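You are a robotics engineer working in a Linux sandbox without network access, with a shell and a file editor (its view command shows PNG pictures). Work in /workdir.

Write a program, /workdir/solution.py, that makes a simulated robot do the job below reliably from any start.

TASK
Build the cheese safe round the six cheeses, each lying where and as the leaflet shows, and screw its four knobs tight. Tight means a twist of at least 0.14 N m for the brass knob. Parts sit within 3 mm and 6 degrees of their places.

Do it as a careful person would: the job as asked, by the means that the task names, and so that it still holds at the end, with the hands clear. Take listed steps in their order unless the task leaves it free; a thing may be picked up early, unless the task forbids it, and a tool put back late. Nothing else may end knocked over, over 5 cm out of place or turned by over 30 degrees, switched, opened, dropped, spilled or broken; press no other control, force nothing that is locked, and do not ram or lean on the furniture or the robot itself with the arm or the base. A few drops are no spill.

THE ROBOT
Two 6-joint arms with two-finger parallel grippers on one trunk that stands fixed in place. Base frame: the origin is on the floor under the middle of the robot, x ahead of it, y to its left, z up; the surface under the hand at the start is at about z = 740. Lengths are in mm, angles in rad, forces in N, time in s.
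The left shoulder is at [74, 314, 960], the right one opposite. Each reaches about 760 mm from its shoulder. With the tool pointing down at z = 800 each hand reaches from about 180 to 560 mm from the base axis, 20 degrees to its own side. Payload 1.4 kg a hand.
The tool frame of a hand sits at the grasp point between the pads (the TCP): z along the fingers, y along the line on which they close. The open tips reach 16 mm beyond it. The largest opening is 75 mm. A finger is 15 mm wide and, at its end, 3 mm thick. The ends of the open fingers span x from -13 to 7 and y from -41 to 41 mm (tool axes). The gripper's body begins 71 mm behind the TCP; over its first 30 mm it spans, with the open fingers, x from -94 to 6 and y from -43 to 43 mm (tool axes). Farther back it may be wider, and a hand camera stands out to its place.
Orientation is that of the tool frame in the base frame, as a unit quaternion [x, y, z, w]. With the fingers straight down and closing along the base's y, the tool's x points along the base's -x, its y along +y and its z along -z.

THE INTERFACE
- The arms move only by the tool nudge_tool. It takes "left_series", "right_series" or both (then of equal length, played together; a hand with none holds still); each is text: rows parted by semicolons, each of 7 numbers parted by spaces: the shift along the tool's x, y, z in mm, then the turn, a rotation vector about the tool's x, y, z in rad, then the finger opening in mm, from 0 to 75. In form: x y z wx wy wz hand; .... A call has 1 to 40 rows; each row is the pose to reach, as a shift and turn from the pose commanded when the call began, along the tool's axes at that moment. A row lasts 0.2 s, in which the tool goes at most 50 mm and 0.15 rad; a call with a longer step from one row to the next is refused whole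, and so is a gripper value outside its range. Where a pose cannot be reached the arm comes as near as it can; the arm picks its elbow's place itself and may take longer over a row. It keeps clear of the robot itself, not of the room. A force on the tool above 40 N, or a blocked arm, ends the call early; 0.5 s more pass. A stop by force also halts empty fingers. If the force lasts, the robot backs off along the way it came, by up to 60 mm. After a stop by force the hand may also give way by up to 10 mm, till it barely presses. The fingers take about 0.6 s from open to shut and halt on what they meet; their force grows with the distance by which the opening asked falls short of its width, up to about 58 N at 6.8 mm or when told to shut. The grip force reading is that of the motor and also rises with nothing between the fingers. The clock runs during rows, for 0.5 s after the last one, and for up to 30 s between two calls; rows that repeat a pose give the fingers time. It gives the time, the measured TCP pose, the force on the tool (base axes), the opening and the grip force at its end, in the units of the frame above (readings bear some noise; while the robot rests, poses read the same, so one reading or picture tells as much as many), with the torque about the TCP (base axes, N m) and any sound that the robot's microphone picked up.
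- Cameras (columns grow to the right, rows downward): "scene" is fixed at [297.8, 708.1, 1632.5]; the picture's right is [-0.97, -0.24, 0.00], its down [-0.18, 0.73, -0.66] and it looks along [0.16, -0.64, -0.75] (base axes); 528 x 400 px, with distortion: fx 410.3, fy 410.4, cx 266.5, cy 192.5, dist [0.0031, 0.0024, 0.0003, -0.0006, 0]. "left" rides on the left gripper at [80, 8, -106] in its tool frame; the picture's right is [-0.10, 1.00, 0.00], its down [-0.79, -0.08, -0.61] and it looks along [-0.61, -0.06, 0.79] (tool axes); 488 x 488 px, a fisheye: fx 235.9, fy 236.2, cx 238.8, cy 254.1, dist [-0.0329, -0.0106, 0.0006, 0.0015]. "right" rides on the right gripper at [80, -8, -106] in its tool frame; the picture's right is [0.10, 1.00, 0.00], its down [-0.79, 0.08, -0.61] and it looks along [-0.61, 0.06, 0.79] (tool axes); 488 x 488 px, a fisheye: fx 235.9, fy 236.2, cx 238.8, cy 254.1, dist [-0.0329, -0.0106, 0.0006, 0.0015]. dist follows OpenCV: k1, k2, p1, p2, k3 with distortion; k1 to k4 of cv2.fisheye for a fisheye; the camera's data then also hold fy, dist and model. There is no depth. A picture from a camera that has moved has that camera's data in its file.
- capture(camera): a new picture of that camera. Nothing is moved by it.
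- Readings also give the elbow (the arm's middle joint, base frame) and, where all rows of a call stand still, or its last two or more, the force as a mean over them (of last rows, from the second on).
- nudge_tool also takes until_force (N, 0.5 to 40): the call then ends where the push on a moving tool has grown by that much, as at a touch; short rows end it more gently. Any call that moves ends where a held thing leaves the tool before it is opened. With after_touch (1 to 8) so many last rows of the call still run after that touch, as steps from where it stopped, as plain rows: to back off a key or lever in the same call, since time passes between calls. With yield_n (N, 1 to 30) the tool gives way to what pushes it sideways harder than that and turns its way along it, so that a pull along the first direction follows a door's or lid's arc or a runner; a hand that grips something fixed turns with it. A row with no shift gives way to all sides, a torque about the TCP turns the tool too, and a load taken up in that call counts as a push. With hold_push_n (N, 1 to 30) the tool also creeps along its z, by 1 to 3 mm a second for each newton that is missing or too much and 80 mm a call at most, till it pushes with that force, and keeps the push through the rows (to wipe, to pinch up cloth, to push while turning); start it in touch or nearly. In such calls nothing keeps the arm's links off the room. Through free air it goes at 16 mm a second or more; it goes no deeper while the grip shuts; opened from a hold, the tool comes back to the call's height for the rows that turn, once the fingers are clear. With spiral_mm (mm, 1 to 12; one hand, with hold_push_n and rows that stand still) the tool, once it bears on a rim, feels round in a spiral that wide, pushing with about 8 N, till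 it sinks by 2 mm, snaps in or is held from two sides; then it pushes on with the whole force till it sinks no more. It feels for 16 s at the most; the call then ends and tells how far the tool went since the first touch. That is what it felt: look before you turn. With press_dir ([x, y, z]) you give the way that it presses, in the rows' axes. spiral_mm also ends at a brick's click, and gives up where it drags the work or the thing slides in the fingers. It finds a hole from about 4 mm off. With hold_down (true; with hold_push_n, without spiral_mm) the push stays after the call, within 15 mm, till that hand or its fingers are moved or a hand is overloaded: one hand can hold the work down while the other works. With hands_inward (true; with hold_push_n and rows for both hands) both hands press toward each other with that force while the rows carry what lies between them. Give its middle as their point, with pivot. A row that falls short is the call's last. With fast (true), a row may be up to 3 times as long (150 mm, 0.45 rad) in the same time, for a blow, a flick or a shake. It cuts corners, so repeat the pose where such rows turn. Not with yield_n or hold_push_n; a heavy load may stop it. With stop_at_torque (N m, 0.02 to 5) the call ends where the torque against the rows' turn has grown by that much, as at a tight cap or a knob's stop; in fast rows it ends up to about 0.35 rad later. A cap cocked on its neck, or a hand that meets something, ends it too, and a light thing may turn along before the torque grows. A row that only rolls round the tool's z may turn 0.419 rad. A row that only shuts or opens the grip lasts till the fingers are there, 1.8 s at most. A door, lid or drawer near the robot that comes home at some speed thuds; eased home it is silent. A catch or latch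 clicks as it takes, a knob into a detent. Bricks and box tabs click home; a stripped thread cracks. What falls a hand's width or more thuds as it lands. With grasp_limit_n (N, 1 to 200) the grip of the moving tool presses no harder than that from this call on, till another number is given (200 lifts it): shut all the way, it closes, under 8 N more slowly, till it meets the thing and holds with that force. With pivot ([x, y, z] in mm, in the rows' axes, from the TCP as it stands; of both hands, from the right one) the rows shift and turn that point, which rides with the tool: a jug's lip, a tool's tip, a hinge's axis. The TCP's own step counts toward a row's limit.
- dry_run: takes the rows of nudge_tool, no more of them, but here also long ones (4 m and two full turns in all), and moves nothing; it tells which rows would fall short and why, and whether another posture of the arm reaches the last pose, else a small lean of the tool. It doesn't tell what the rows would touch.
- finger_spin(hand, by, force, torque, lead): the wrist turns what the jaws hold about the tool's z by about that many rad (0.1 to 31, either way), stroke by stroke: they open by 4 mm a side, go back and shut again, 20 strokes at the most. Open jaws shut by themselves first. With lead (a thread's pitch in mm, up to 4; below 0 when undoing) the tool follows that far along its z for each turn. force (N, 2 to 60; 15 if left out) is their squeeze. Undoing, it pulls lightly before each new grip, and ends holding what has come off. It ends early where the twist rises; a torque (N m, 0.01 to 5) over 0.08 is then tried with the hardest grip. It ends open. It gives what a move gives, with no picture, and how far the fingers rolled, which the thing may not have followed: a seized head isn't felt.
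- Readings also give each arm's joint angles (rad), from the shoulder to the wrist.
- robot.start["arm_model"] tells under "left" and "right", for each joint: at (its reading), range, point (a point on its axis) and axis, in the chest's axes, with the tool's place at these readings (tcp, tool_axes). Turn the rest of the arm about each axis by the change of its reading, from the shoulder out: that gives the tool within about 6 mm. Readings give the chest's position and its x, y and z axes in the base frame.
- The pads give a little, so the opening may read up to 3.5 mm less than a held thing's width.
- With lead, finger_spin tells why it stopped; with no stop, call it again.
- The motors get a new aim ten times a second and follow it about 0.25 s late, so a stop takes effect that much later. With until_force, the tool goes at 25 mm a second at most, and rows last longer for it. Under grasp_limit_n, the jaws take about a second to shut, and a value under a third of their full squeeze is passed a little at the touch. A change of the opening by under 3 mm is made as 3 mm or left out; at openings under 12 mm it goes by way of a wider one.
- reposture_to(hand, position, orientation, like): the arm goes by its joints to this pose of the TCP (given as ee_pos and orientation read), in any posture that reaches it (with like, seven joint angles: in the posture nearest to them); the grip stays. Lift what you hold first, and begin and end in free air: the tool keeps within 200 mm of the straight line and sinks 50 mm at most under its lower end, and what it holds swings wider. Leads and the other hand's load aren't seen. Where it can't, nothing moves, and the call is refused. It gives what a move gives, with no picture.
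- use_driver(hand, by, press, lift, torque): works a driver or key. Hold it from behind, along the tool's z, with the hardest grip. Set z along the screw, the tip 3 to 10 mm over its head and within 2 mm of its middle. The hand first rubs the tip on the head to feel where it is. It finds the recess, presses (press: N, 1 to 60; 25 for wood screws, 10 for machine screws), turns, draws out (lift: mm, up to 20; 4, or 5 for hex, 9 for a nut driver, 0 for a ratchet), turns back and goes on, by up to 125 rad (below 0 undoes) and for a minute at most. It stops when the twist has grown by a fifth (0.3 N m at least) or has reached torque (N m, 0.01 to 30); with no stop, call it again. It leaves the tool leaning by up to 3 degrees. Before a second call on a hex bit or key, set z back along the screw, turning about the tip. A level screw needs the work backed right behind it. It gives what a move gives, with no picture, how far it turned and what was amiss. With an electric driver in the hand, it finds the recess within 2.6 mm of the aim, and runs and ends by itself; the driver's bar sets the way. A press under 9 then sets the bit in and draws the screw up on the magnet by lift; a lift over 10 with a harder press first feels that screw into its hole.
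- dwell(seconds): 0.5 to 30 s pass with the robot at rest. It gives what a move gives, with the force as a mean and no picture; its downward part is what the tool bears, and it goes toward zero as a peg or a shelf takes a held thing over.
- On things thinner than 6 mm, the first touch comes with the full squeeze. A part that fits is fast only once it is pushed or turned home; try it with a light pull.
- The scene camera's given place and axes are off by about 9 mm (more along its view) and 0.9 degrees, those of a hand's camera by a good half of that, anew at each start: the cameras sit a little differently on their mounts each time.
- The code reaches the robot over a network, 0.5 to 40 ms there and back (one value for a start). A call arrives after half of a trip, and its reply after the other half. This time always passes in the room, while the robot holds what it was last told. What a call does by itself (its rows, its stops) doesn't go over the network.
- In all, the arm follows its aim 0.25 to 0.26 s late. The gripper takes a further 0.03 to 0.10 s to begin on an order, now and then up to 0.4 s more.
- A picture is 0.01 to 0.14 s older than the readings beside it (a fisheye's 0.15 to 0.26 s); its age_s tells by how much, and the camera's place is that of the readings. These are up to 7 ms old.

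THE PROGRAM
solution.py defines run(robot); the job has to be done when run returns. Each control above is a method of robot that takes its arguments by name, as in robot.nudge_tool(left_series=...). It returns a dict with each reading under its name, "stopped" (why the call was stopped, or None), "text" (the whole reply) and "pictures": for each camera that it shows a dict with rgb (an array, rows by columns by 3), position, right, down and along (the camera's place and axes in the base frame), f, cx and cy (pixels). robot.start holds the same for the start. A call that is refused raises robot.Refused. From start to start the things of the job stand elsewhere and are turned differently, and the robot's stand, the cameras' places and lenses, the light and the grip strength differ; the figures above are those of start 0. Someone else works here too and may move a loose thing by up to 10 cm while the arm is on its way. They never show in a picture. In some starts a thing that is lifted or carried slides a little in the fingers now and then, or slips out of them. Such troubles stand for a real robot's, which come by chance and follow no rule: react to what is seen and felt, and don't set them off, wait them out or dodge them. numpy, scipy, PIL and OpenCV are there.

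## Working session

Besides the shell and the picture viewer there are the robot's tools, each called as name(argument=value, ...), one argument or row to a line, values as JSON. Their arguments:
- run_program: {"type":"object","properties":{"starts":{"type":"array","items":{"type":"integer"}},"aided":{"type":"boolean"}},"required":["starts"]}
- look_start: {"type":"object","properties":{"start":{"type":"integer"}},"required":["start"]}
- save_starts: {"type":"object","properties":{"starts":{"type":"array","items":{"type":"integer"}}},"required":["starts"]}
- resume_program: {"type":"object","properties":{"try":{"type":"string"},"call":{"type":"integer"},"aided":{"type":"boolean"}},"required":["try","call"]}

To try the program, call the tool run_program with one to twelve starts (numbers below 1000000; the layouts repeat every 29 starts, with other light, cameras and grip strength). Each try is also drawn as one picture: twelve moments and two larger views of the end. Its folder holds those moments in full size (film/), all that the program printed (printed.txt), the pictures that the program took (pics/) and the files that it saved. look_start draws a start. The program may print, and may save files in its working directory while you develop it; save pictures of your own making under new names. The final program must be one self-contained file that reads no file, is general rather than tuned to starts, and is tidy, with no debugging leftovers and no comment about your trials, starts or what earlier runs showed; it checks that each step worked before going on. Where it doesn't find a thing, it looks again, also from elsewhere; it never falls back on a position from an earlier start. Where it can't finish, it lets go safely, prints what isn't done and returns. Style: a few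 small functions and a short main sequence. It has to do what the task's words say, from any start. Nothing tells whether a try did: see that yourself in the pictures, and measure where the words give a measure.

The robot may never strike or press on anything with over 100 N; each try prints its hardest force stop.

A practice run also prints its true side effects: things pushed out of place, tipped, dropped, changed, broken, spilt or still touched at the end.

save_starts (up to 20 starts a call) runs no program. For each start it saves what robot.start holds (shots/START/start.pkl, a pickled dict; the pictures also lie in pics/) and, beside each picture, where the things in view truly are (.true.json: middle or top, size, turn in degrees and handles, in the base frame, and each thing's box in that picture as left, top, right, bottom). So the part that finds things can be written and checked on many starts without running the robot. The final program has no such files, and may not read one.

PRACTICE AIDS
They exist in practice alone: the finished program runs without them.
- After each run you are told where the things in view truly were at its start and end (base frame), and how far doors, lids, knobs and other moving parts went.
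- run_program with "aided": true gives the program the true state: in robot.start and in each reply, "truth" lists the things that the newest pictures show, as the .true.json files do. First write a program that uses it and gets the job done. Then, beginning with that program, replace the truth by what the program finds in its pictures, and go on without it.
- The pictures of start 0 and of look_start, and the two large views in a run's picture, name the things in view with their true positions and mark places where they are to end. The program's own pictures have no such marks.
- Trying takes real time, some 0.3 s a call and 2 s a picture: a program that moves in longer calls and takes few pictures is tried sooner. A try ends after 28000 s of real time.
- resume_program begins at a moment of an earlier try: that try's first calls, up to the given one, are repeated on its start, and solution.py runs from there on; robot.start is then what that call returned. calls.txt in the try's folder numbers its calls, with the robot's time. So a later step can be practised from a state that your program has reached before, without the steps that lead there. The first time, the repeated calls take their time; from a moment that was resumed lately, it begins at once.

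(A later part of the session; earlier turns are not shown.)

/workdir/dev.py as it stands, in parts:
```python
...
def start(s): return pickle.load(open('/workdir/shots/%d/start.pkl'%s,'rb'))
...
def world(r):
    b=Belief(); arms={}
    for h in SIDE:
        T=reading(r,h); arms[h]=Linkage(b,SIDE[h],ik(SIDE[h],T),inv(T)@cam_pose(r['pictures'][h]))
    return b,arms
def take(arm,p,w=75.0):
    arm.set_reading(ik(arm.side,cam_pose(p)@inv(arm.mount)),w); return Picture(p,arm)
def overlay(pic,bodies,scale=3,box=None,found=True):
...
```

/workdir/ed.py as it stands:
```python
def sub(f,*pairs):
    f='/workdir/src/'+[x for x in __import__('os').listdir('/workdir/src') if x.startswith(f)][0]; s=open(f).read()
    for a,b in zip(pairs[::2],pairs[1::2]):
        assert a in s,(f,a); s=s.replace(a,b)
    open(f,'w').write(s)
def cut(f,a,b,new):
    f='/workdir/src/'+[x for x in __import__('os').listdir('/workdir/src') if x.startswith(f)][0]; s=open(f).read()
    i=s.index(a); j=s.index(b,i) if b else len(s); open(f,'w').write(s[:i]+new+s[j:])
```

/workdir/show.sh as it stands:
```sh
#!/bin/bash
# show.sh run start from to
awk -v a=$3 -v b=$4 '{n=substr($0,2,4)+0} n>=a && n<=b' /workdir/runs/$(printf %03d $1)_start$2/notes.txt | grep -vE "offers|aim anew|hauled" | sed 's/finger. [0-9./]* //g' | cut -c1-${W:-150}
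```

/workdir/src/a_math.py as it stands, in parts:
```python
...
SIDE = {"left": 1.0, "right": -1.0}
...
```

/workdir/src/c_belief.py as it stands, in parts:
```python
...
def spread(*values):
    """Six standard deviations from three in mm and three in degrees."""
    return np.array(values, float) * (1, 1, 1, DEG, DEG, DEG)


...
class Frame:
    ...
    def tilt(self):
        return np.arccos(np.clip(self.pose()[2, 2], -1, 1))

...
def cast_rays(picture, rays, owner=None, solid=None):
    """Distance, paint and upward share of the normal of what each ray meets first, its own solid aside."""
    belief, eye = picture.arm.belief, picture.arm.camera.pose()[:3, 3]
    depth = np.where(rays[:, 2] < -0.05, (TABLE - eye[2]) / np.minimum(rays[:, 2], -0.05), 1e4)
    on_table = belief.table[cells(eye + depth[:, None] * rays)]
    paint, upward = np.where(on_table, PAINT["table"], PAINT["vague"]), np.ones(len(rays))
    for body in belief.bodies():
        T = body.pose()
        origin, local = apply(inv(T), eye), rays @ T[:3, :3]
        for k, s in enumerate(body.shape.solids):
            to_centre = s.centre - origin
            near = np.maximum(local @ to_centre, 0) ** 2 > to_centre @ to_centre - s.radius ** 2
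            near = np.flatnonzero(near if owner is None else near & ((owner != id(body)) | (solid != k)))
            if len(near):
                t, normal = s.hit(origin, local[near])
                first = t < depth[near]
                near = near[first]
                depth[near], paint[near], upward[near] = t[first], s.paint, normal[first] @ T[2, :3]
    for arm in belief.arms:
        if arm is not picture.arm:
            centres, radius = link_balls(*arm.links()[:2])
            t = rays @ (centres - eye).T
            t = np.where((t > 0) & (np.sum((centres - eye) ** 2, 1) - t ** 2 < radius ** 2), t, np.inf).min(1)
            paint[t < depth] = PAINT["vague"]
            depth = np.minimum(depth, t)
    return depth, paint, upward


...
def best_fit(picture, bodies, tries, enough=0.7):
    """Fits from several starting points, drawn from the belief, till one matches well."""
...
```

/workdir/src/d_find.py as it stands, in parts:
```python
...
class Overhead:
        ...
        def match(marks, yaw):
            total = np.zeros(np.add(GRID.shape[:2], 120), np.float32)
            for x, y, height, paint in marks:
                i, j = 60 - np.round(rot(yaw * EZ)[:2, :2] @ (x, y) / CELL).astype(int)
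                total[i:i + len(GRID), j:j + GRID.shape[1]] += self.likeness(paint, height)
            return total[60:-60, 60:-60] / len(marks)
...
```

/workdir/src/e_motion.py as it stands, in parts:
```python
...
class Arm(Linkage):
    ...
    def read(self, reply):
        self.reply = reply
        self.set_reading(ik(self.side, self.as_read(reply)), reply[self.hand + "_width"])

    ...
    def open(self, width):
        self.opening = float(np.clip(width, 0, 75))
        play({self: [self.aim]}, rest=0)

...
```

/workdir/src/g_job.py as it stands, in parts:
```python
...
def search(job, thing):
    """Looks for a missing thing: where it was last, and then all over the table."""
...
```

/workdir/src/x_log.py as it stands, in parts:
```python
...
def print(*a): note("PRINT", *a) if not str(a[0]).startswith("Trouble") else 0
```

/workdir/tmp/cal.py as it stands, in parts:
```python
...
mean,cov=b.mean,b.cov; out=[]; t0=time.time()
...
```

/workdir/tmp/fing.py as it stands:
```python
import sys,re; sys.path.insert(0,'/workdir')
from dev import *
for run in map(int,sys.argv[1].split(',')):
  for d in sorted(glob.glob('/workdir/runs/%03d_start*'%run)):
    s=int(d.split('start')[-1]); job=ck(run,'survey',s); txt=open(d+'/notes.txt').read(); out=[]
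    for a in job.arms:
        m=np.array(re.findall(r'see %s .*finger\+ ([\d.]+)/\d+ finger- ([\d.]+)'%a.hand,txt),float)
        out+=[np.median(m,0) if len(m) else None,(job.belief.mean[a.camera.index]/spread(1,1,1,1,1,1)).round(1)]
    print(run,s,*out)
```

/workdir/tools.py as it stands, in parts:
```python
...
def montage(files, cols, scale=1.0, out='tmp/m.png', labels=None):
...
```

View /workdir/runs/048_start16/film.png

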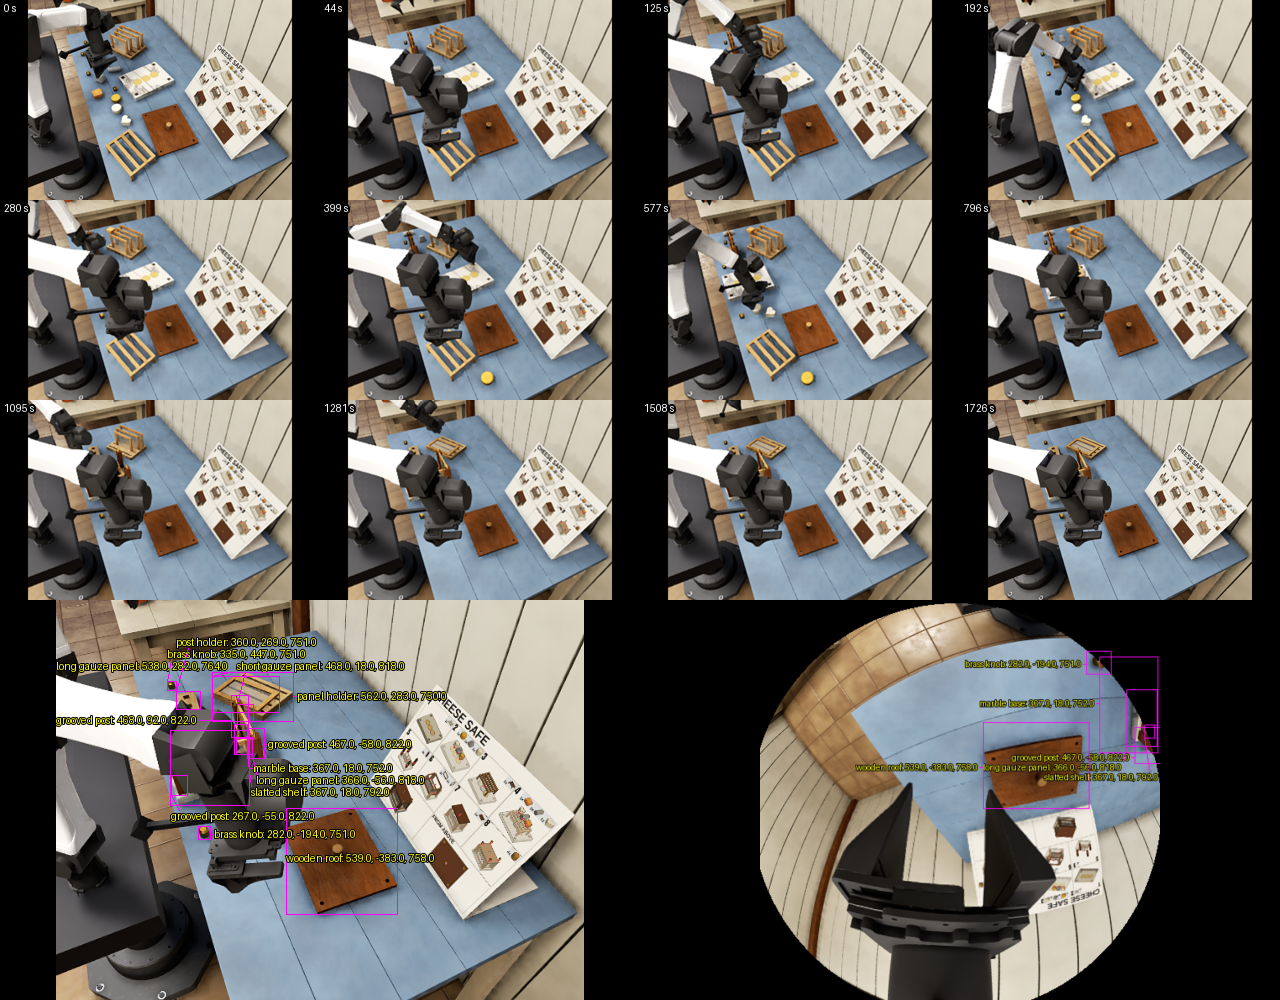

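View /workdir/runs/048_start24/film.png

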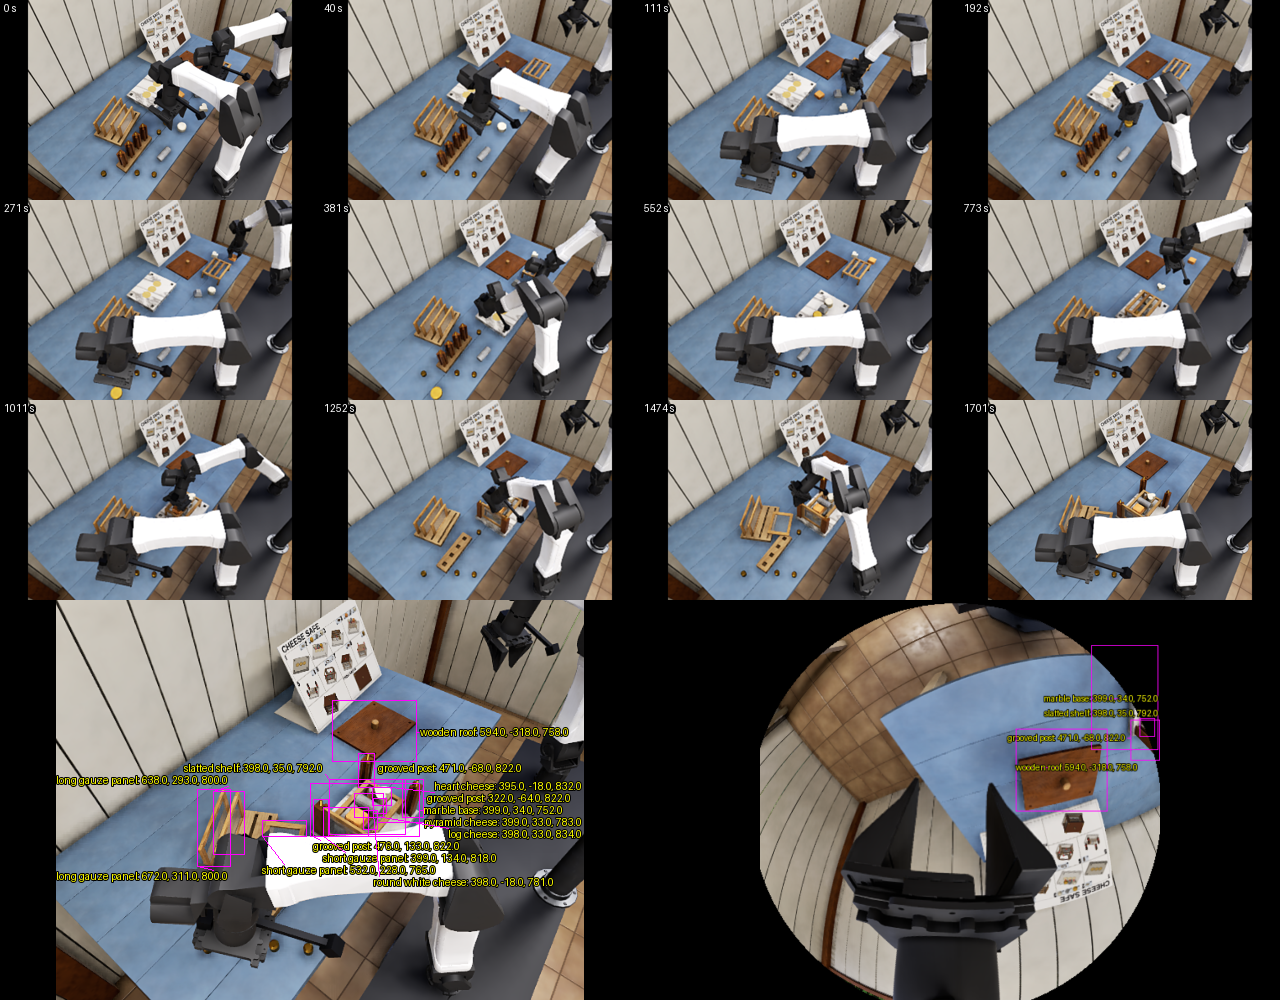

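```bash
cd /workdir; W=150 ./show.sh 48 24 700 830 | grep -vE "  see|glance|CHECKP|moved" | head -40; grep -h -A7 "w 13 " runs/04[3-8]_*/notes.txt | grep -E "grip|at grasp|!!" | cut -c1-110 | head -30
```

```text
[ 700  1308]   grip 7.4 23.3 [ 1.32 -4.18  4.82]
[ 704  1311]   in hand [ 1.79  0.07  0.7  -0.12  0.77  0.16] lag [ 0.4  -4.11  8.99] 7.4 23.2
[ 705  1313] !! stopped in row 7 (left hand): the held thing left the tool; the commanded pose is now the measured one []
[ 706  1314] trouble stopped in row 7 (left hand): the held thing left the tool; the commanded pose is now the measured one
[ 707  1315] TROUBLE stopped in row 7 (left hand): the held thing left the tool; the commanded pose is now the measured one
[ 711  1322] SEARCH short [559. 274. 760.]  [466.2 204.7 763.7  54.7  88.8  90.4] 89.73
[ 717  1346] SEARCH short [514. 230. 764.] close [465.7 205.1 763.2  54.6  89.   90.7] 89.72
[ 717  1346] PICK short 17.35 left tilt 0.0 w 13 [465.7 205.1] 89.72 -> [ 573. -130.  740.    0.    0.    0.] 0.26 -0.0
[ 723  1373]   at grasp [-0.3 -0.6  2.9  0.5  0.1  0. ] lag [ -1.98   0.69 -10.89]
[ 724  1375]   grip 0.0 3.6 [  3.54   1.12 -10.7 ]
[ 724  1375] TROUBLE the short is not where it should be
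[ 730  1386] SEARCH short [465. 206. 740.]  [468.6 208.6 764.4  55.   88.9  90.4] 89.96
[ 736  1410] SEARCH short [516. 234. 764.] close [467.8 209.8 762.8  54.7  89.1  90.7] 89.86
[ 736  1410] PICK short 20.38 left tilt -5.0 w 13 [467.8 209.8] 89.86 -> [ 426. -319.  740.    0.    0.   60.] 0.26 -0.0
[ 742  1433]   at grasp [-1.5 -0.7  2.8  0.6 -0.4 -0. ] lag [  1.03   1.72 -11.5 ]
[ 743  1435]   grip 0.3 2.8 [  3.23   5.3  -11.75]
[ 743  1435] TROUBLE the short is not where it should be
[ 749  1450] SEARCH short [468. 210. 740.]  [473.1 206.2 764.   54.   90.1  91.6] 89.92
[ 755  1474] SEARCH short [520. 233. 764.] close [472.7 207.5 762.5  53.4  90.2  92. ] 89.62
[ 755  1474] PICK short 22.01 left tilt 0.0 w 13 [472.7 207.5] 89.62 -> [ 573. -130.  740.    0.    0.    0.] 0.26 -0.0
[ 761  1500]   at grasp [-1.2 -0.3  2.9  0.3 -0.5 -0.1] lag [  0.39  -4.38 -11.19]
[ 762  1502]   grip 0.0 8.1 [  7.28  -2.26 -11.2 ]
[ 762  1502] TROUBLE the short is not where it should be
[ 768  1513] SEARCH short [472. 208. 740.]  [474.1 207.8 764.2  53.8  90.5  90.8] 90.36
[ 774  1537] SEARCH short [521. 234. 764.] close [474.  209.  763.8  53.6  90.6  91.3] 90.2
[ 774  1537] PICK short 23.1 left tilt 25.0 w 13 [474. 209.] 90.2 -> [636. -88. 740.   0.   0.  30.] 0.26 -0.0
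[ 780  1564]   at grasp [ 1.   0.9  2.7 -0.2 -0.   0.5] lag [  4.13  -1.17 -12.04]
[ 781  1566]   grip 0.0 45.9 [  4.41   2.45 -12.03]
[ 781  1566] TROUBLE the short is not where it should be
[ 787  1578] SEARCH short [473. 209. 740.]  [476.7 207.1 764.2  54.1  90.2  90.7] 90.33
[ 793  1601] SEARCH short [524. 233. 764.] close [476.7 208.  763.   53.8  90.   91. ] 89.98
[ 793  1601] PICK short 24.82 left tilt -10.0 w 13 [476.7 208. ] 89.98 -> [ 405. -340.  740.    0.    0.   60.] 0.26 -0.0
[ 799  1626]   at grasp [-0.2 -1.7  3.1  0.4 -0.4 -0.4] lag [  5.06   0.51 -11.78]
[ 800  1628]   grip 0.0 46.0 [  3.86   5.48 -12.11]
[ 800  1628] TROUBLE the short is not where it should be
[ 801  1630] !! None ["left hand out of reach, approached as far as the arm can: row 1 (row 1: the arm can't take that pose from this posture; short b
[ 802  1630] TROUBLE a pose was out of reach
[ 806  1642] SEARCH short [476. 208. 740.]  [477.1 202.2 763.6  53.   90.8  92.4] 89.77
[ 812  1665] SEARCH short [523. 230. 764.] close [477.7 202.3 762.5  52.6  90.7  92.6] 89.49
[ 812  1665] PICK short 27.22 left tilt 25.0 w 13 [477.7 202.3] 89.49 -> [ 615. -109.  740.    0.    0.   30.] 0.26 -0.0
[ 163   393]   at grasp [-0.9 -0.   3.6  0.3 -0.3  0. ] lag [  1.    -1.09 -13.93]
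[ 164   395]   grip 0.0 3.7 [  1.3   -1.57 -13.84]
[ 200   490]   at grasp [-2.5 -1.5  2.3  0.4 -0.8  0.1] lag [ -2.53  -4.53 -10.84]
[ 201   492]   grip 0.0 37.0 [ -1.94  -5.96 -11.33]
[ 220   554]   at grasp [-1.6  0.4  2.9 -0.1  0.   0.1] lag [  2.71  -1.18 -11.89]
[ 221   555]   grip 0.0 2.7 [ -2.15  -4.42 -11.16]
[ 150   454]   at grasp [-1.7 -0.4  2.5  0.3 -0.7  0.3] lag [ -2.1   -3.72 -10.42]
[ 151   456]   grip 0.0 24.0 [-5.97 -1.28 -9.18]
[ 170   523]   at grasp [-1.   0.6  2.1 -0.3 -0.6 -0.1] lag [-2.72  2.38 -8.06]
[ 171   524]   grip 0.6 0.1 [-3.94  3.97 -6.9 ]
[ 204   636]   at grasp [ 0.6  1.3 -1.4 -0.2  0.3  0.4] lag [ 4.07 -0.29 -0.72]
[ 205   637]   grip 0.0 0.0 [ 0.5   0.5  -0.32]
[ 165   516]   at grasp [-0.6  0.4  3.1 -0.  -0.3  0.1] lag [ -0.69   0.16 -13.66]
[ 166   518]   grip 0.0 3.2 [ -7.4   -3.77 -13.11]
[ 186   590]   at grasp [-1.3 -1.   1.8 -0.2 -0.5 -0.1] lag [ 0.07  5.86 -7.59]
[ 187   592]   grip 0.0 21.4 [-4.17  3.72 -6.75]
[ 222   724]   at grasp [-0.8  0.3  2.7  0.4 -0.   0.2] lag [  0.58  -3.51 -10.35]
[ 223   726]   grip 0.0 11.6 [-4.49 -6.12 -9.72]
[ 248   814]   at grasp [-1.9  0.3  1.9 -0.4 -0.5 -0.2] lag [-3.8   4.82 -7.82]
[ 249   815]   grip 0.0 13.7 [-6.76  2.97 -7.12]
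[ 270   906]   at grasp [-1.4 -0.   2.8  0.1 -0.3  0.3] lag [  0.86  -4.15 -10.25]
[ 271   908]   grip 0.0 14.2 [-3.62 -6.17 -9.41]
[ 290   970]   at grasp [ 0.3  0.1  1.2 -0.2 -0.3  0.1] lag [-2.15  2.35 -5.3 ]
[ 291   971]   grip 0.0 15.0 [-7.78 -0.6  -4.91]
[ 169   567]   at grasp [ 0.  -0.3  1.3  0.  -0.1 -0.1] lag [ 0.83 -2.08 -4.47]
[ 170   568]   grip 0.0 23.6 [-2.45 -5.23 -2.98]
[ 188   631]   at grasp [ 0.2 -1.2  1.8  0.4 -0.2 -0.1] lag [-0.69 -1.54 -9.89]
[ 189   634]   grip 0.0 17.3 [  1.5    0.16 -10.78]
[ 208   698]   at grasp [ 1.2 -0.2  1.2 -0.   0.3  0.1] lag [ 1.51  2.28 -6.95]
[ 209   699]   grip 0.0 9.1 [-1.89 -0.94 -6.54]
```

```bash
cd /workdir; cat > tmp/drops.py <<'E'
import glob,re,collections,os
C=collections.Counter(); P=collections.Counter()
for d in sorted(glob.glob('/workdir/runs/0*_start*')):
    f=d+'/notes.txt'
    if not os.path.exists(f): continue
    t=open(f).read()
    if 'EXP' in t or 'CHECKPOINT survey' not in t: continue
    kind=None; out=[]; n=0
    for l in t.split('\n'):
        m=re.match(r'\[ *(\d+) +(\d+)\] (.*)',l)
        if not m: continue
        s=m.group(3)
        if s.startswith('PICK'): kind=s.split()[1]; n+=1; P[kind]+=1; tilt=re.search(r'\] ([\d.]+) ->',s); tilt=float(tilt.group(1)) if tilt else 0
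        if s.startswith('  grip'): tg=int(m.group(2))
        if s.startswith('!!') and 'left the tool' in s: out.append('%s#%d(%ds%s)'%(kind,n,int(m.group(2))-tg,' fallen' if tilt>8 else '')); C[kind]+=tilt<8
    if n>15: print(os.path.basename(d),n,' '.join(out))
print(C,P)
E
python tmp/drops.py | cut -c1-200
```

```text
033_start0 19 pyramid#3(4s)
033_start5 20 
035_start13 20 log#2(7s)
036_start0 30 
036_start13 22 
036_start20 33 
036_start23 16 
036_start5 28 short#19(1s)
042_start0 31 
042_start10 21 
042_start21 18 log#11(6s)
042_start23 29 
042_start3 19 knob#1(3s) log#13(6s) post#19(3s)
042_start6 17 post#17(10s)
044_start1 25 knob#4(13s)
044_start10 33 knob#4(6s)
044_start11 27 
044_start2 26 
044_start21 17 
044_start3 20 post#16(9s)
044_start4 30 
044_start6 27 heart#5(6s) post#18(11s)
044_start7 27 
044_start9 29 
047_start21 24 post#14(9s)
048_start12 33 knob#7(6s) knob#9(5s) knob#9(10s) knob#28(3s) knob#30(3s)
048_start13 29 
048_start14 30 log#4(11s)
048_start15 26 
048_start16 31 knob#5(5s) long#24(5s)
048_start18 30 knob#6(8s)
048_start19 32 heart#13(6s) heart#14(10s) heart#15(5s)
048_start22 28 pyramid#1(4s) knob#25(3s)
048_start24 29 yellow#2(6s) heart#11(7s) heart#12(4s fallen) heart#13(7s fallen) square#16(6s) short#23(5s)
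048_start5 26 
Counter({'knob': 11, 'short': 7, 'pyramid': 6, 'heart': 6, 'log': 5, 'post': 5, 'square': 4, 'white': 1, 'long': 1, 'yellow': 1}) Counter({'knob': 163, 'post': 139, 'short': 95, 'pyramid': 94, 'log': 
```

```bash
cd /workdir; export OMP_NUM_THREADS=1; cat tmp/cal.py; ls shots | tr '\n' ' '; cat > tmp/c2.py <<'E'
import sys; sys.path.insert(0,'/workdir')
from dev import *
ims=[]
for s,h in ((17,'left'),(17,'right')):
    r=start(s); b,arms=world(r); a=arms[h]; p=take(a,r['pictures'][h],r[h+'_width'])
    ims.append(overlay(p,a.parts,2,(100,180,400,420)))
    m=best_fit(p,a.parts,12,.8); print(m,b.mean[a.camera.index]/spread(1,1,1,1,1,1), r['pictures'][h]['f'],r['pictures'][h]['cx'],r['pictures'][h]['cy'])
    ims.append(overlay(p,a.parts,2,(100,180,400,420)))
montage(ims,2)
E
python tmp/c2.py
```

```text
import sys,re; sys.path.insert(0,'/workdir')
from dev import *
U=spread(1,1,1,1,1,1)
r=start(17); b,arms=world(r); a=arms['left']; p0=r['pictures']['left']; rng=np.random.default_rng(0)
L={x['n']:x for x in log(48,17)}
def snap_pic(n):
    j,rows=pickle.load(open(rdir(48,17)+'/snaps/%04d.pkl'%n,'rb')); k=n
    while 'left_width' not in L[k]: k-=1
    a.set_reading(ik(1,reading(L[k],'left')),L[k]['left_width']); return Picture(dict(p0,rgb=cv2.imdecode(j,1)[...,::-1].copy()),a)
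pics=[snap_pic(n) for n in (67,88,132,130)]+[take(a,p0)]
mean,cov=b.mean,b.cov; out=[]; t0=time.time()
for n in range(40):
    b.mean,b.cov=mean.copy(),cov.copy()
    jolt=rng.multivariate_normal(0*mean,cov,check_valid='ignore') if n else 0.
    sc=[overall(fit(p.recall(),a.parts,12,4 if n else 12,jolt*(k==0)).values()) for k,p in enumerate(pics)]; out.append((np.mean(sc),n,np.round(sc,2),b.mean[a.camera.index]/U,b.mean))
for o in sorted(out,key=lambda o:-o[0])[:10]: print(round(o[0],2),*o[1:4])
b.mean=max(out,key=lambda o:o[0])[4]
montage([overlay(p.recall(),a.parts,2,(100,150,400,450)) for p in (pics[0],pics[2],pics[4])],3)
0 1 10 11 12 13 14 15 16 17 18 19 2 20 21 22 23 24 25 26 27 28 3 4 5 6 7 8 9 0.515909172842485 [ 4.17 -3.19 20.98  1.75 -0.12 -0.51] 235.9 238.8 254.1
0.8051033942427566 [-4.09  1.41  0.73  0.11  0.12 -0.39] 235.9 238.8 254.1
```

View /workdir/tmp/m.png

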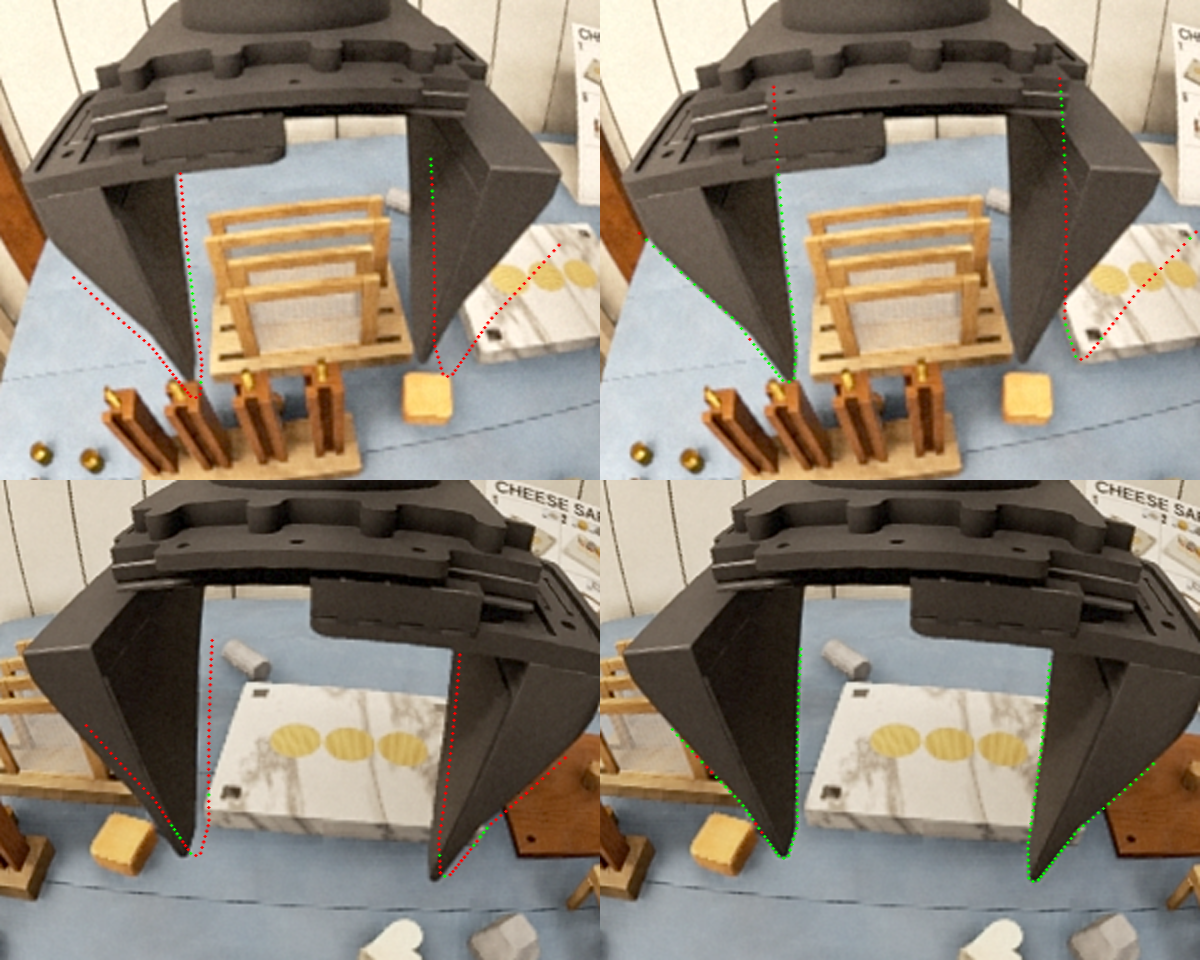

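```bash
cd /workdir; export OMP_NUM_THREADS=1; python - <<'E'
from ed import *
sub('c', '''                first = t < depth[near]
''', '''                first = (t < depth[near]) & (t > 30)  # nearer than that is only the camera's own housing
''')
E
cat > tmp/c3.py <<'E'
import sys; sys.path.insert(0,'/workdir')
from dev import *
out=[]
for s in range(29):
  for h in SIDE:
    r=start(s); b,arms=world(r); a=arms[h]; p=take(a,r['pictures'][h],r[h+'_width'])
    m=best_fit(p,a.parts,12,.8); out.append((m,s,SIDE[h],*(b.mean[a.camera.index]/spread(1,1,1,1,1,1))))
out=np.array(out); print(out[np.argsort(out[:,0])[:6]]); print(out[out[:,1]==17]); print(out.mean(0),out.std(0)); print(np.abs(out).max(0))
E
python tmp/c3.py; python tmp/fing.py 48 | cut -c1-150 | head -30
```

```text
[[ 0.41  0.    1.    3.08 -4.9  -2.71 -0.07  0.38  0.1 ]
 [ 0.45 28.    1.    3.11 -0.18  2.09 -0.16 -0.06  0.21]
 [ 0.5  20.    1.    1.21 -5.6  -2.22  0.07  0.52  0.08]
 [ 0.52 23.    1.    2.22 -1.72  0.52 -0.06  0.58  0.12]
 [ 0.69 24.    1.    0.01 -0.29 11.52 -0.17  0.18 -0.19]
 [ 0.7   9.   -1.   -4.56 -2.48  7.41 -0.17  0.43  0.39]]
[[  0.84  17.     1.    -6.36  -1.78 -13.76   0.45   0.35  -0.09]
 [  0.81  17.    -1.    -4.09   1.41   0.73   0.11   0.12  -0.39]]
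[ 0.75 14.    0.   -0.48 -0.7   1.34  0.16  0.38 -0.03] [0.09 8.37 1.   3.36 3.45 5.6  0.29 0.32 0.24]
[ 0.85 28.    1.   10.39 10.98 13.76  1.02  1.    0.52]
48 12 [0.79 0.82] [ 1.1 -1.3  2.5  0.3  0.5  0.1] [0.8  0.77] [-6.2 -2.8 -4.3  0.  -0.1 -0.1]
48 13 [0.79 0.83] [-1.2  4.4 -2.5  0.   0.8  0.4] [0.81 0.82] [ 2.  -2.7 -1.1 -0.6  0.2  0.1]
48 14 [0.84 0.83] [-1.7  1.2  0.1  0.1  0.7 -0.3] [0.86 0.85] [ 3.3 -4.4  6.2 -0.1  1.   0.2]
48 15 [0.78 0.8 ] [ 0.5 -9.6 -3.   0.2  0.7 -0.3] [0.86 0.86] [-0.9 -0.6  4.5 -0.4  0.6 -0.2]
48 16 [0.82 0.86] [ 2.4  1.9  4.5 -0.   0.5  0.5] [0.86 0.86] [ 3.8  0.6  4.1  0.6  0.5 -0. ]
48 17 [0.81 0.64] [-8.2 -3.6 -8.8  0.5  1.3 -0. ] [0.89 0.89] [-4.2  0.7  1.1 -0.1  0.2 -0.5]
48 18 [0.84 0.85] [-1.7 -0.3  4.6  0.1  0.3  0.4] [0.83 0.81] [-4.  -3.1  8.5 -0.5  0.8 -0.2]
48 19 [0.84 0.87] [-4.8 -2.7  4.8  0.3  0.9  0.2] [0.85 0.85] [ 1.8 -1.8  8.5  0.2  0.7 -0.4]
48 20 [0.77 0.8 ] [ 1.4 -5.8 -1.8  0.1  0.4  0.1] [0.79 0.88] [-3.8 -0.4 -1.8  0.3  0.4  0. ]
48 22 [0.84 0.85] [-2.8  3.5  6.   0.2  0.1  0.3] [0.8  0.81] [-0.6 -4.7  1.3 -0.1  0.4 -0.1]
48 24 [0.81 0.84] [-0.8 -0.1 11.2 -0.   0.5 -0.3] [0.82 0.81] [ 2.7  5.   1.8  0.5 -0.1  0.6]
48 5 [0.8  0.82] [ 0.8  2.5  0.4  0.1  0.7 -0.2] [0.86 0.86] [ 1.3 -1.7  3.7  0.3 -0.1 -0.2]
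```

```bash
cd /workdir; export OMP_NUM_THREADS=1; cat > tmp/pk.py <<'E'
import glob,re,sys,os
import numpy as np
np.set_printoptions(precision=1,suppress=True,linewidth=200)
def arr(s): return [np.array(x.split(),float) for x in re.findall(r'\[([^\]]*)\]',s)]
rows={}
for d in sorted(sum([glob.glob('/workdir/runs/%03d_start*'%int(r)) for r in sys.argv[1:]],[])):
    kind=None
    for l in open(d+'/notes.txt'):
        m=re.match(r'\[ *(\d+) +(\d+)\] (.*)',l)
        if not m: continue
        s=m.group(3).strip()
        if s.startswith('PICK'): kind=s.split()[1]
        if s.startswith('try'): steps=[]; pre=arr(s)[0]
        if s.startswith('step'): steps.append(np.concatenate(arr(s)))
        if s.startswith('->'):
            a=arr(s); rows.setdefault(('->',kind),[]).append((os.path.basename(d)[4:],m.group(1),a[0],a[1],np.array(steps)))
        if s.startswith('home'): a=arr(s); rows.setdefault(('home',kind),[]).append((os.path.basename(d)[4:],m.group(1),a[0],a[1],None))
        if s.startswith('left at') and kind in('post','short','long','roof'): a=arr(s); rows.setdefault(('left',kind),[]).append((os.path.basename(d)[4:],m.group(1),a[0],np.zeros(3),None))
for k,v in sorted(rows.items()):
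    A=np.array([np.r_[r[2],r[3]] for r in v]); med=np.median(A,0); sd=1.48*np.median(abs(A-med),0)+.05
    print(k,len(v),'med',med,'sd',sd)
    for r,a in zip(v,A):
        if (abs(a-med)/sd)[:6].max()>4.5: print('     ',r[0],r[1],a)
pickle=__import__('pickle'); pickle.dump(rows,open('/workdir/tmp/pk.pkl','wb'))
E
python tmp/pk.py 48 | cut -c1-170
```

```text
('->', 'knob') 67 med [ 0.   0.1  5.6  0.   0.1  0.   0.8 -0.2 -4.6] sd [0.6 1.1 3.6 0.6 0.3 0.2 1.6 1.6 2.4]
      start14 920 [-3.3 -0.1  6.3  0.1  2.1 -0.1  2.9  2.  -5. ]
      start19 1012 [-3.6  0.6  4.9 -0.2  1.8 -0.6 -1.8 -2.2 -6. ]
      start5 750 [-0.3 -0.   8.  -3.4  6.2 -0.1 -0.9 -0.1 -5.8]
      start5 824 [ 3.1  7.2  5.6  2.3 -0.4  0.1 -4.9  4.8 -7.8]
      start5 859 [ -3.1  -3.5   9.2 -10.7   7.2   0.1  -3.4   3.1  -4.7]
      start5 878 [ 2.9  4.5  6.4  1.8 -0.5 -0.1 -4.7  3.3 -5.2]
('->', 'long') 21 med [ -0.3  -0.2 104.3   0.    0.    0.    0.9  -0.3   1.1] sd [0.8 0.9 1.4 0.2 0.3 0.3 0.7 1.2 1.6]
      start13 856 [  0.8   2.7 110.8   1.   -1.   -0.   -1.3   2.2  -4.5]
      start13 866 [ -4.5   3.6 105.8   0.7   3.2  -0.1  -1.2   2.1  -4.6]
('->', 'post') 51 med [-0.1 -0.2 10.1  0.   0.1 -0.1  0.3 -0.3 -0.4] sd [0.8 0.5 1.1 0.3 0.3 0.2 1.  1.2 2.2]
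      start12 577 [-1.1 -1.2 15.8 -0.2  0.5 -0.5  1.3  1.8 -6. ]
      start12 586 [ 2.4  0.3 17.4 -0.  -0.8 -0.1  1.8 -0.9 -5.2]
      start12 594 [ 2.4 -1.1 17.2  0.1 -0.8 -0.2  0.4 -2.6 -5.1]
      start19 522 [-0.2 -3.2 17.9 -0.9  2.3  0.3 -6.6 -2.2 -9.3]
      start19 528 [-3.2  4.8 17.3  1.5  1.  -0.2  5.2  0.9 -5.2]
      start19 538 [ 1.2 -3.  17.5 -1.1 -0.2  0.5 -0.8 -2.2 -7.5]
      start19 547 [-0.6 -0.8 15.   0.   0.9 -0.3  0.1  0.8 -5.6]
      start19 564 [ 1.8  2.5 15.9  0.3 -1.  -0.   1.  -0.1 -5.8]
      start19 616 [ 1.2  0.3 14.3  0.2 -3.2 -0.1 -1.3  0.2 -4.6]
('->', 'roof') 8 med [ 0.1  0.4 16.2  0.   0.1 -0.1  3.5  2.2  2.1] sd [0.6 0.6 1.  0.2 0.1 0.1 1.2 0.7 1.5]
('->', 'short') 22 med [ -0.3  -0.1 104.2   0.   -0.1   0.    0.5  -0.5   0.7] sd [0.9 0.9 1.  0.3 0.3 0.2 1.  1.1 1.6]
      start22 568 [ 17.6  -0.1 105.3   0.   -6.4   0.2  -2.5   1.4  -5.2]
      start22 603 [ 10.3  -1.7 107.9  -0.4  -1.9   0.9  -3.4   3.1  -6.2]
('home', 'knob') 32 med [ 0.   0.4  0.6 -0.1  0.2 -0.1  0.9  0.2 -3.4] sd [0.9 0.9 0.6 0.5 0.3 0.2 0.9 1.2 0.6]
      start22 844 [ 0.4  2.8 -0.3 -5.9 -1.8 -0.2  1.  -1.9 -4.5]
      start5 890 [ 3.   4.6 -0.4  0.3  0.  -0.4  0.4  1.2 -3.1]
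('home', 'long') 18 med [ 0.7 -0.3 -0.1 -0.1 -0.5  0.1  0.1  0.1 -3.5] sd [1.6 1.  1.2 0.3 0.5 0.4 0.8 0.6 1.1]
('home', 'post') 40 med [ 0.1 -0.2 -0.3 -0.1  0.1  0.   0.5 -0.2 -3.1] sd [0.7 0.6 0.5 0.3 0.3 0.3 0.8 0.6 1. ]
      start14 506 [ 3.9  0.5 -0.  -0.1 -0.6  0.4 -3.1 -0.2 -3.1]
('home', 'roof') 8 med [-0.2  0.6  0.8  0.2 -0.1  0.1  1.1  1.1 -2.8] sd [0.9 0.5 0.3 0.3 0.2 0.2 0.7 0.4 0.1]
('home', 'short') 20 med [ 0.1 -0.2 -0.6 -0.1 -0.2  0.  -0.  -0.1 -3.5] sd [1.5 0.3 0.9 0.3 0.6 0.3 0.7 0.8 1.2]
      start14 602 [-11.8  -3.9   5.4  -0.5   2.4  -0.7  -5.2  -0.2  -7.8]
      start22 575 [-25.6   0.1  -1.6   0.4   3.9  -0.3  13.5  -9.    1.1]
('left', 'long') 19 med [0. 0. 0. 0. 0. 0. 0. 0. 0.] sd [0.2 0.5 0.2 0.2 0.1 0.2 0.1 0.1 0.1]
      start14 788 [-1.4 -0.3 -0.3  0.1 -0.1  0.1  0.   0.   0. ]
('left', 'post') 40 med [-0.1 -0.1  0.   0.   0.1  0.   0.   0.   0. ] sd [0.3 0.3 0.2 0.2 0.2 0.4 0.1 0.1 0.1]
('left', 'roof') 8 med [0.2 0.6 0.4 0.  0.  0.1 0.  0.  0. ] sd [0.9 0.8 0.1 0.1 0.1 0.2 0.1 0.1 0.1]
      start12 900 [-0.   0.7  0.8  0.  -0.  -0.1  0.   0.   0. ]
('left', 'short') 22 med [-0.1 -0.2  0.   0.   0.   0.1  0.   0.   0. ] sd [0.5 0.4 0.2 0.2 0.1 0.3 0.1 0.1 0.1]
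      start22 578 [-2.4  3.7  0.2  2.2 -0.   1.5  0.   0.   0. ]
```

```bash
cd /workdir; W=140 ./show.sh 48 22 548 580 | grep -v "  see.*base" ; echo; W=140 ./show.sh 48 14 583 604 | grep -v "  see.*base"; echo;  W=140 ./show.sh 48 19 510 539 | grep -v "  see.*base"
```

```text
[ 548   926]   grip 7.6 25.8 [ 0.09 -0.75 -0.65]
[ 551   930]   see left 0.82: panel rack 0.78/129 long 0.86/123 short 0.82/138 long 0.83/75  
[ 552   930]   see left 0.70: short 0.72/107  
[ 552   930]   in hand [ 2.29  0.36 -3.76  0.18  1.69  0.92] lag [1.26 0.66 0.54] 7.6 25.8
[ 554   934]   see left 0.70: short 0.72/106  
[ 554   934]   over [ -2.6  18.6 124.5  -0.3   0.1  -0.3]
[ 557   937]   see left 0.68: short 0.70/104  
[ 560   941]   try 0 0 [  0.4   0.3 113.9   0.1   0.1  -0.1]
[ 561   942]      step [-0.   -0.07  1.06] [ 0.93 -0.59  0.69]
[ 562   943]      step [ 1.98 -0.94  0.48] [-1.05  0.33 -0.73]
[ 563   944]      step [ 2.47 -1.52  0.11] [-2.73  1.48 -2.35]
[ 564   945]      step [ 3.84 -2.98 -0.64] [-4.09  2.94 -3.59]
[ 565   946]      step [ 3.44 -3.27 -1.63] [-3.68  3.23 -4.6 ]
[ 566   948]      step [ 2.95 -2.54 -3.22] [-3.19  2.51 -5.01]
[ 567   949]      step [ 2.28 -1.43 -5.02] [-2.52  1.39 -5.21]
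[ 568   949]   see left 0.63: short 0.73/106 WIDE1 0.58 
[ 568   949]    -> [ 17.6  -0.1 105.3   0.   -6.4   0.2] [-2.52  1.39 -5.21]
[ 575   958]   see left 0.20: short 0.21/39  
[ 575   958]   home [-25.6   0.1  -1.6   0.4   3.9  -0.3] [13.49 -8.97  1.14]
[ 578   962]   left at [-2.4  3.7  0.2  2.2 -0.   1.5]
[ 578   962] CHECKPOINT short578
[ 578   962] PICK short 3.82 left tilt 39.98 w 8 [557.8 226.1] 0.04 -> [ 315.6 -165.   764.4    0.    -0.   -30. ] 0.26 40.01
[ 580   969]   see left 0.75: short 0.78/77 panel rack 0.78/185 long 0.82/161 long 0.83/113  
[ 580   969]   moved [ 1.2 -0.5 -0.1  0.1 -0.1 -0.2]

[ 584  1070]   see right 0.76: short 0.82/41  
[ 586  1072]   try 0 0 [ -0.1   0.  113.   -0.    0.2   0.3]
[ 587  1074]      step [ 0.15 -0.23  2.31] [-0.49  0.29  0.08]
[ 588  1075]      step [-0.19  0.52 -0.17] [-0.2  -0.37  0.6 ]
[ 589  1076]      step [ 0.27  0.08 -1.93] [-0.63  0.04  0.38]
[ 590  1077]      step [ 0.53 -0.46 -4.53] [-0.87  0.54  1.02]
[ 591  1078]      step [ 0.28 -0.4  -6.29] [-0.59  0.45  0.8 ]
[ 592  1078]   see right 0.74: short 0.80/36  
[ 592  1078]    -> [ -0.9   0.6 103.5  -0.    0.5  -0. ] [-0.59  0.45  0.8 ]
[ 594  1080]   see right 0.68: short 0.83/31 WIDE1 0.63 
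[ 602  1090]   see right 0.50:  HIDDEN
[ 602  1090]   home [-11.8  -3.9   5.4  -0.5   2.4  -0.7] [-5.15 -0.2  -7.75]
[ 602  1090] trouble the short sticks on its way down

[ 512   995]   see right 0.38: post 0.48/81 WIDE6 0.34 
[ 512   995]   in hand [-7.17 -0.01 -0.45  0.78  5.25 -0.46] lag [-0.39  0.48  2.04] 25.5 36.3
[ 514  1004]   see right 0.51: post 0.52/121  
[ 514  1004]   over [-13.5 -13.2  28.9   0.5  -1.4   0.2]
[ 516  1007]   see right 0.44: post 0.45/123  
[ 519  1011]   try 0 0 [ 1.2 -2.6 20.5 -0.6 -0.2 -0.1]
[ 520  1012]      step [1.75 3.09 4.25] [-5.84  0.43 -7.54]
[ 521  1014]      step [1.44 4.03 4.03] [-6.62 -2.25 -9.32]
[ 522  1014]   see right 0.45: post 0.55/114 WIDE1 0.44 
[ 522  1014]    -> [-0.2 -3.2 17.9 -0.9  2.3  0.3] [-6.62 -2.25 -9.32]
[ 526  1019]   try 0 0 [-0.2  3.7 18.6  0.9 -0.1 -0.3]
[ 527  1020]      step [-1.93  0.13  3.06] [ 5.25  0.95 -5.16]
[ 528  1020]   see right 0.51: post 0.52/114  
[ 528  1020]    -> [-3.2  4.8 17.3  1.5  1.  -0.2] [ 5.25  0.95 -5.16]
[ 532  1026]   try 1.3 0.0 [-0.2 -3.9 19.3 -0.4  0.1  0.2]
[ 533  1028]      step [1.16 0.11 3.44] [-1.02  1.66 -1.08]
[ 534  1029]      step [0.15 1.02 3.27] [-0.75  0.78 -2.97]
[ 535  1030]      step [0.25 0.64 2.76] [-0.94  0.57 -4.48]
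[ 536  1031]      step [0.15 1.11 1.93] [-1.01 -0.23 -5.67]
[ 537  1032]      step [-0.14  2.53  1.74] [-0.84 -2.21 -7.55]
[ 538  1032]   see right 0.51: post 0.52/114  
[ 538  1032]    -> [ 1.2 -3.  17.5 -1.1 -0.2  0.5] [-0.84 -2.21 -7.55]
```

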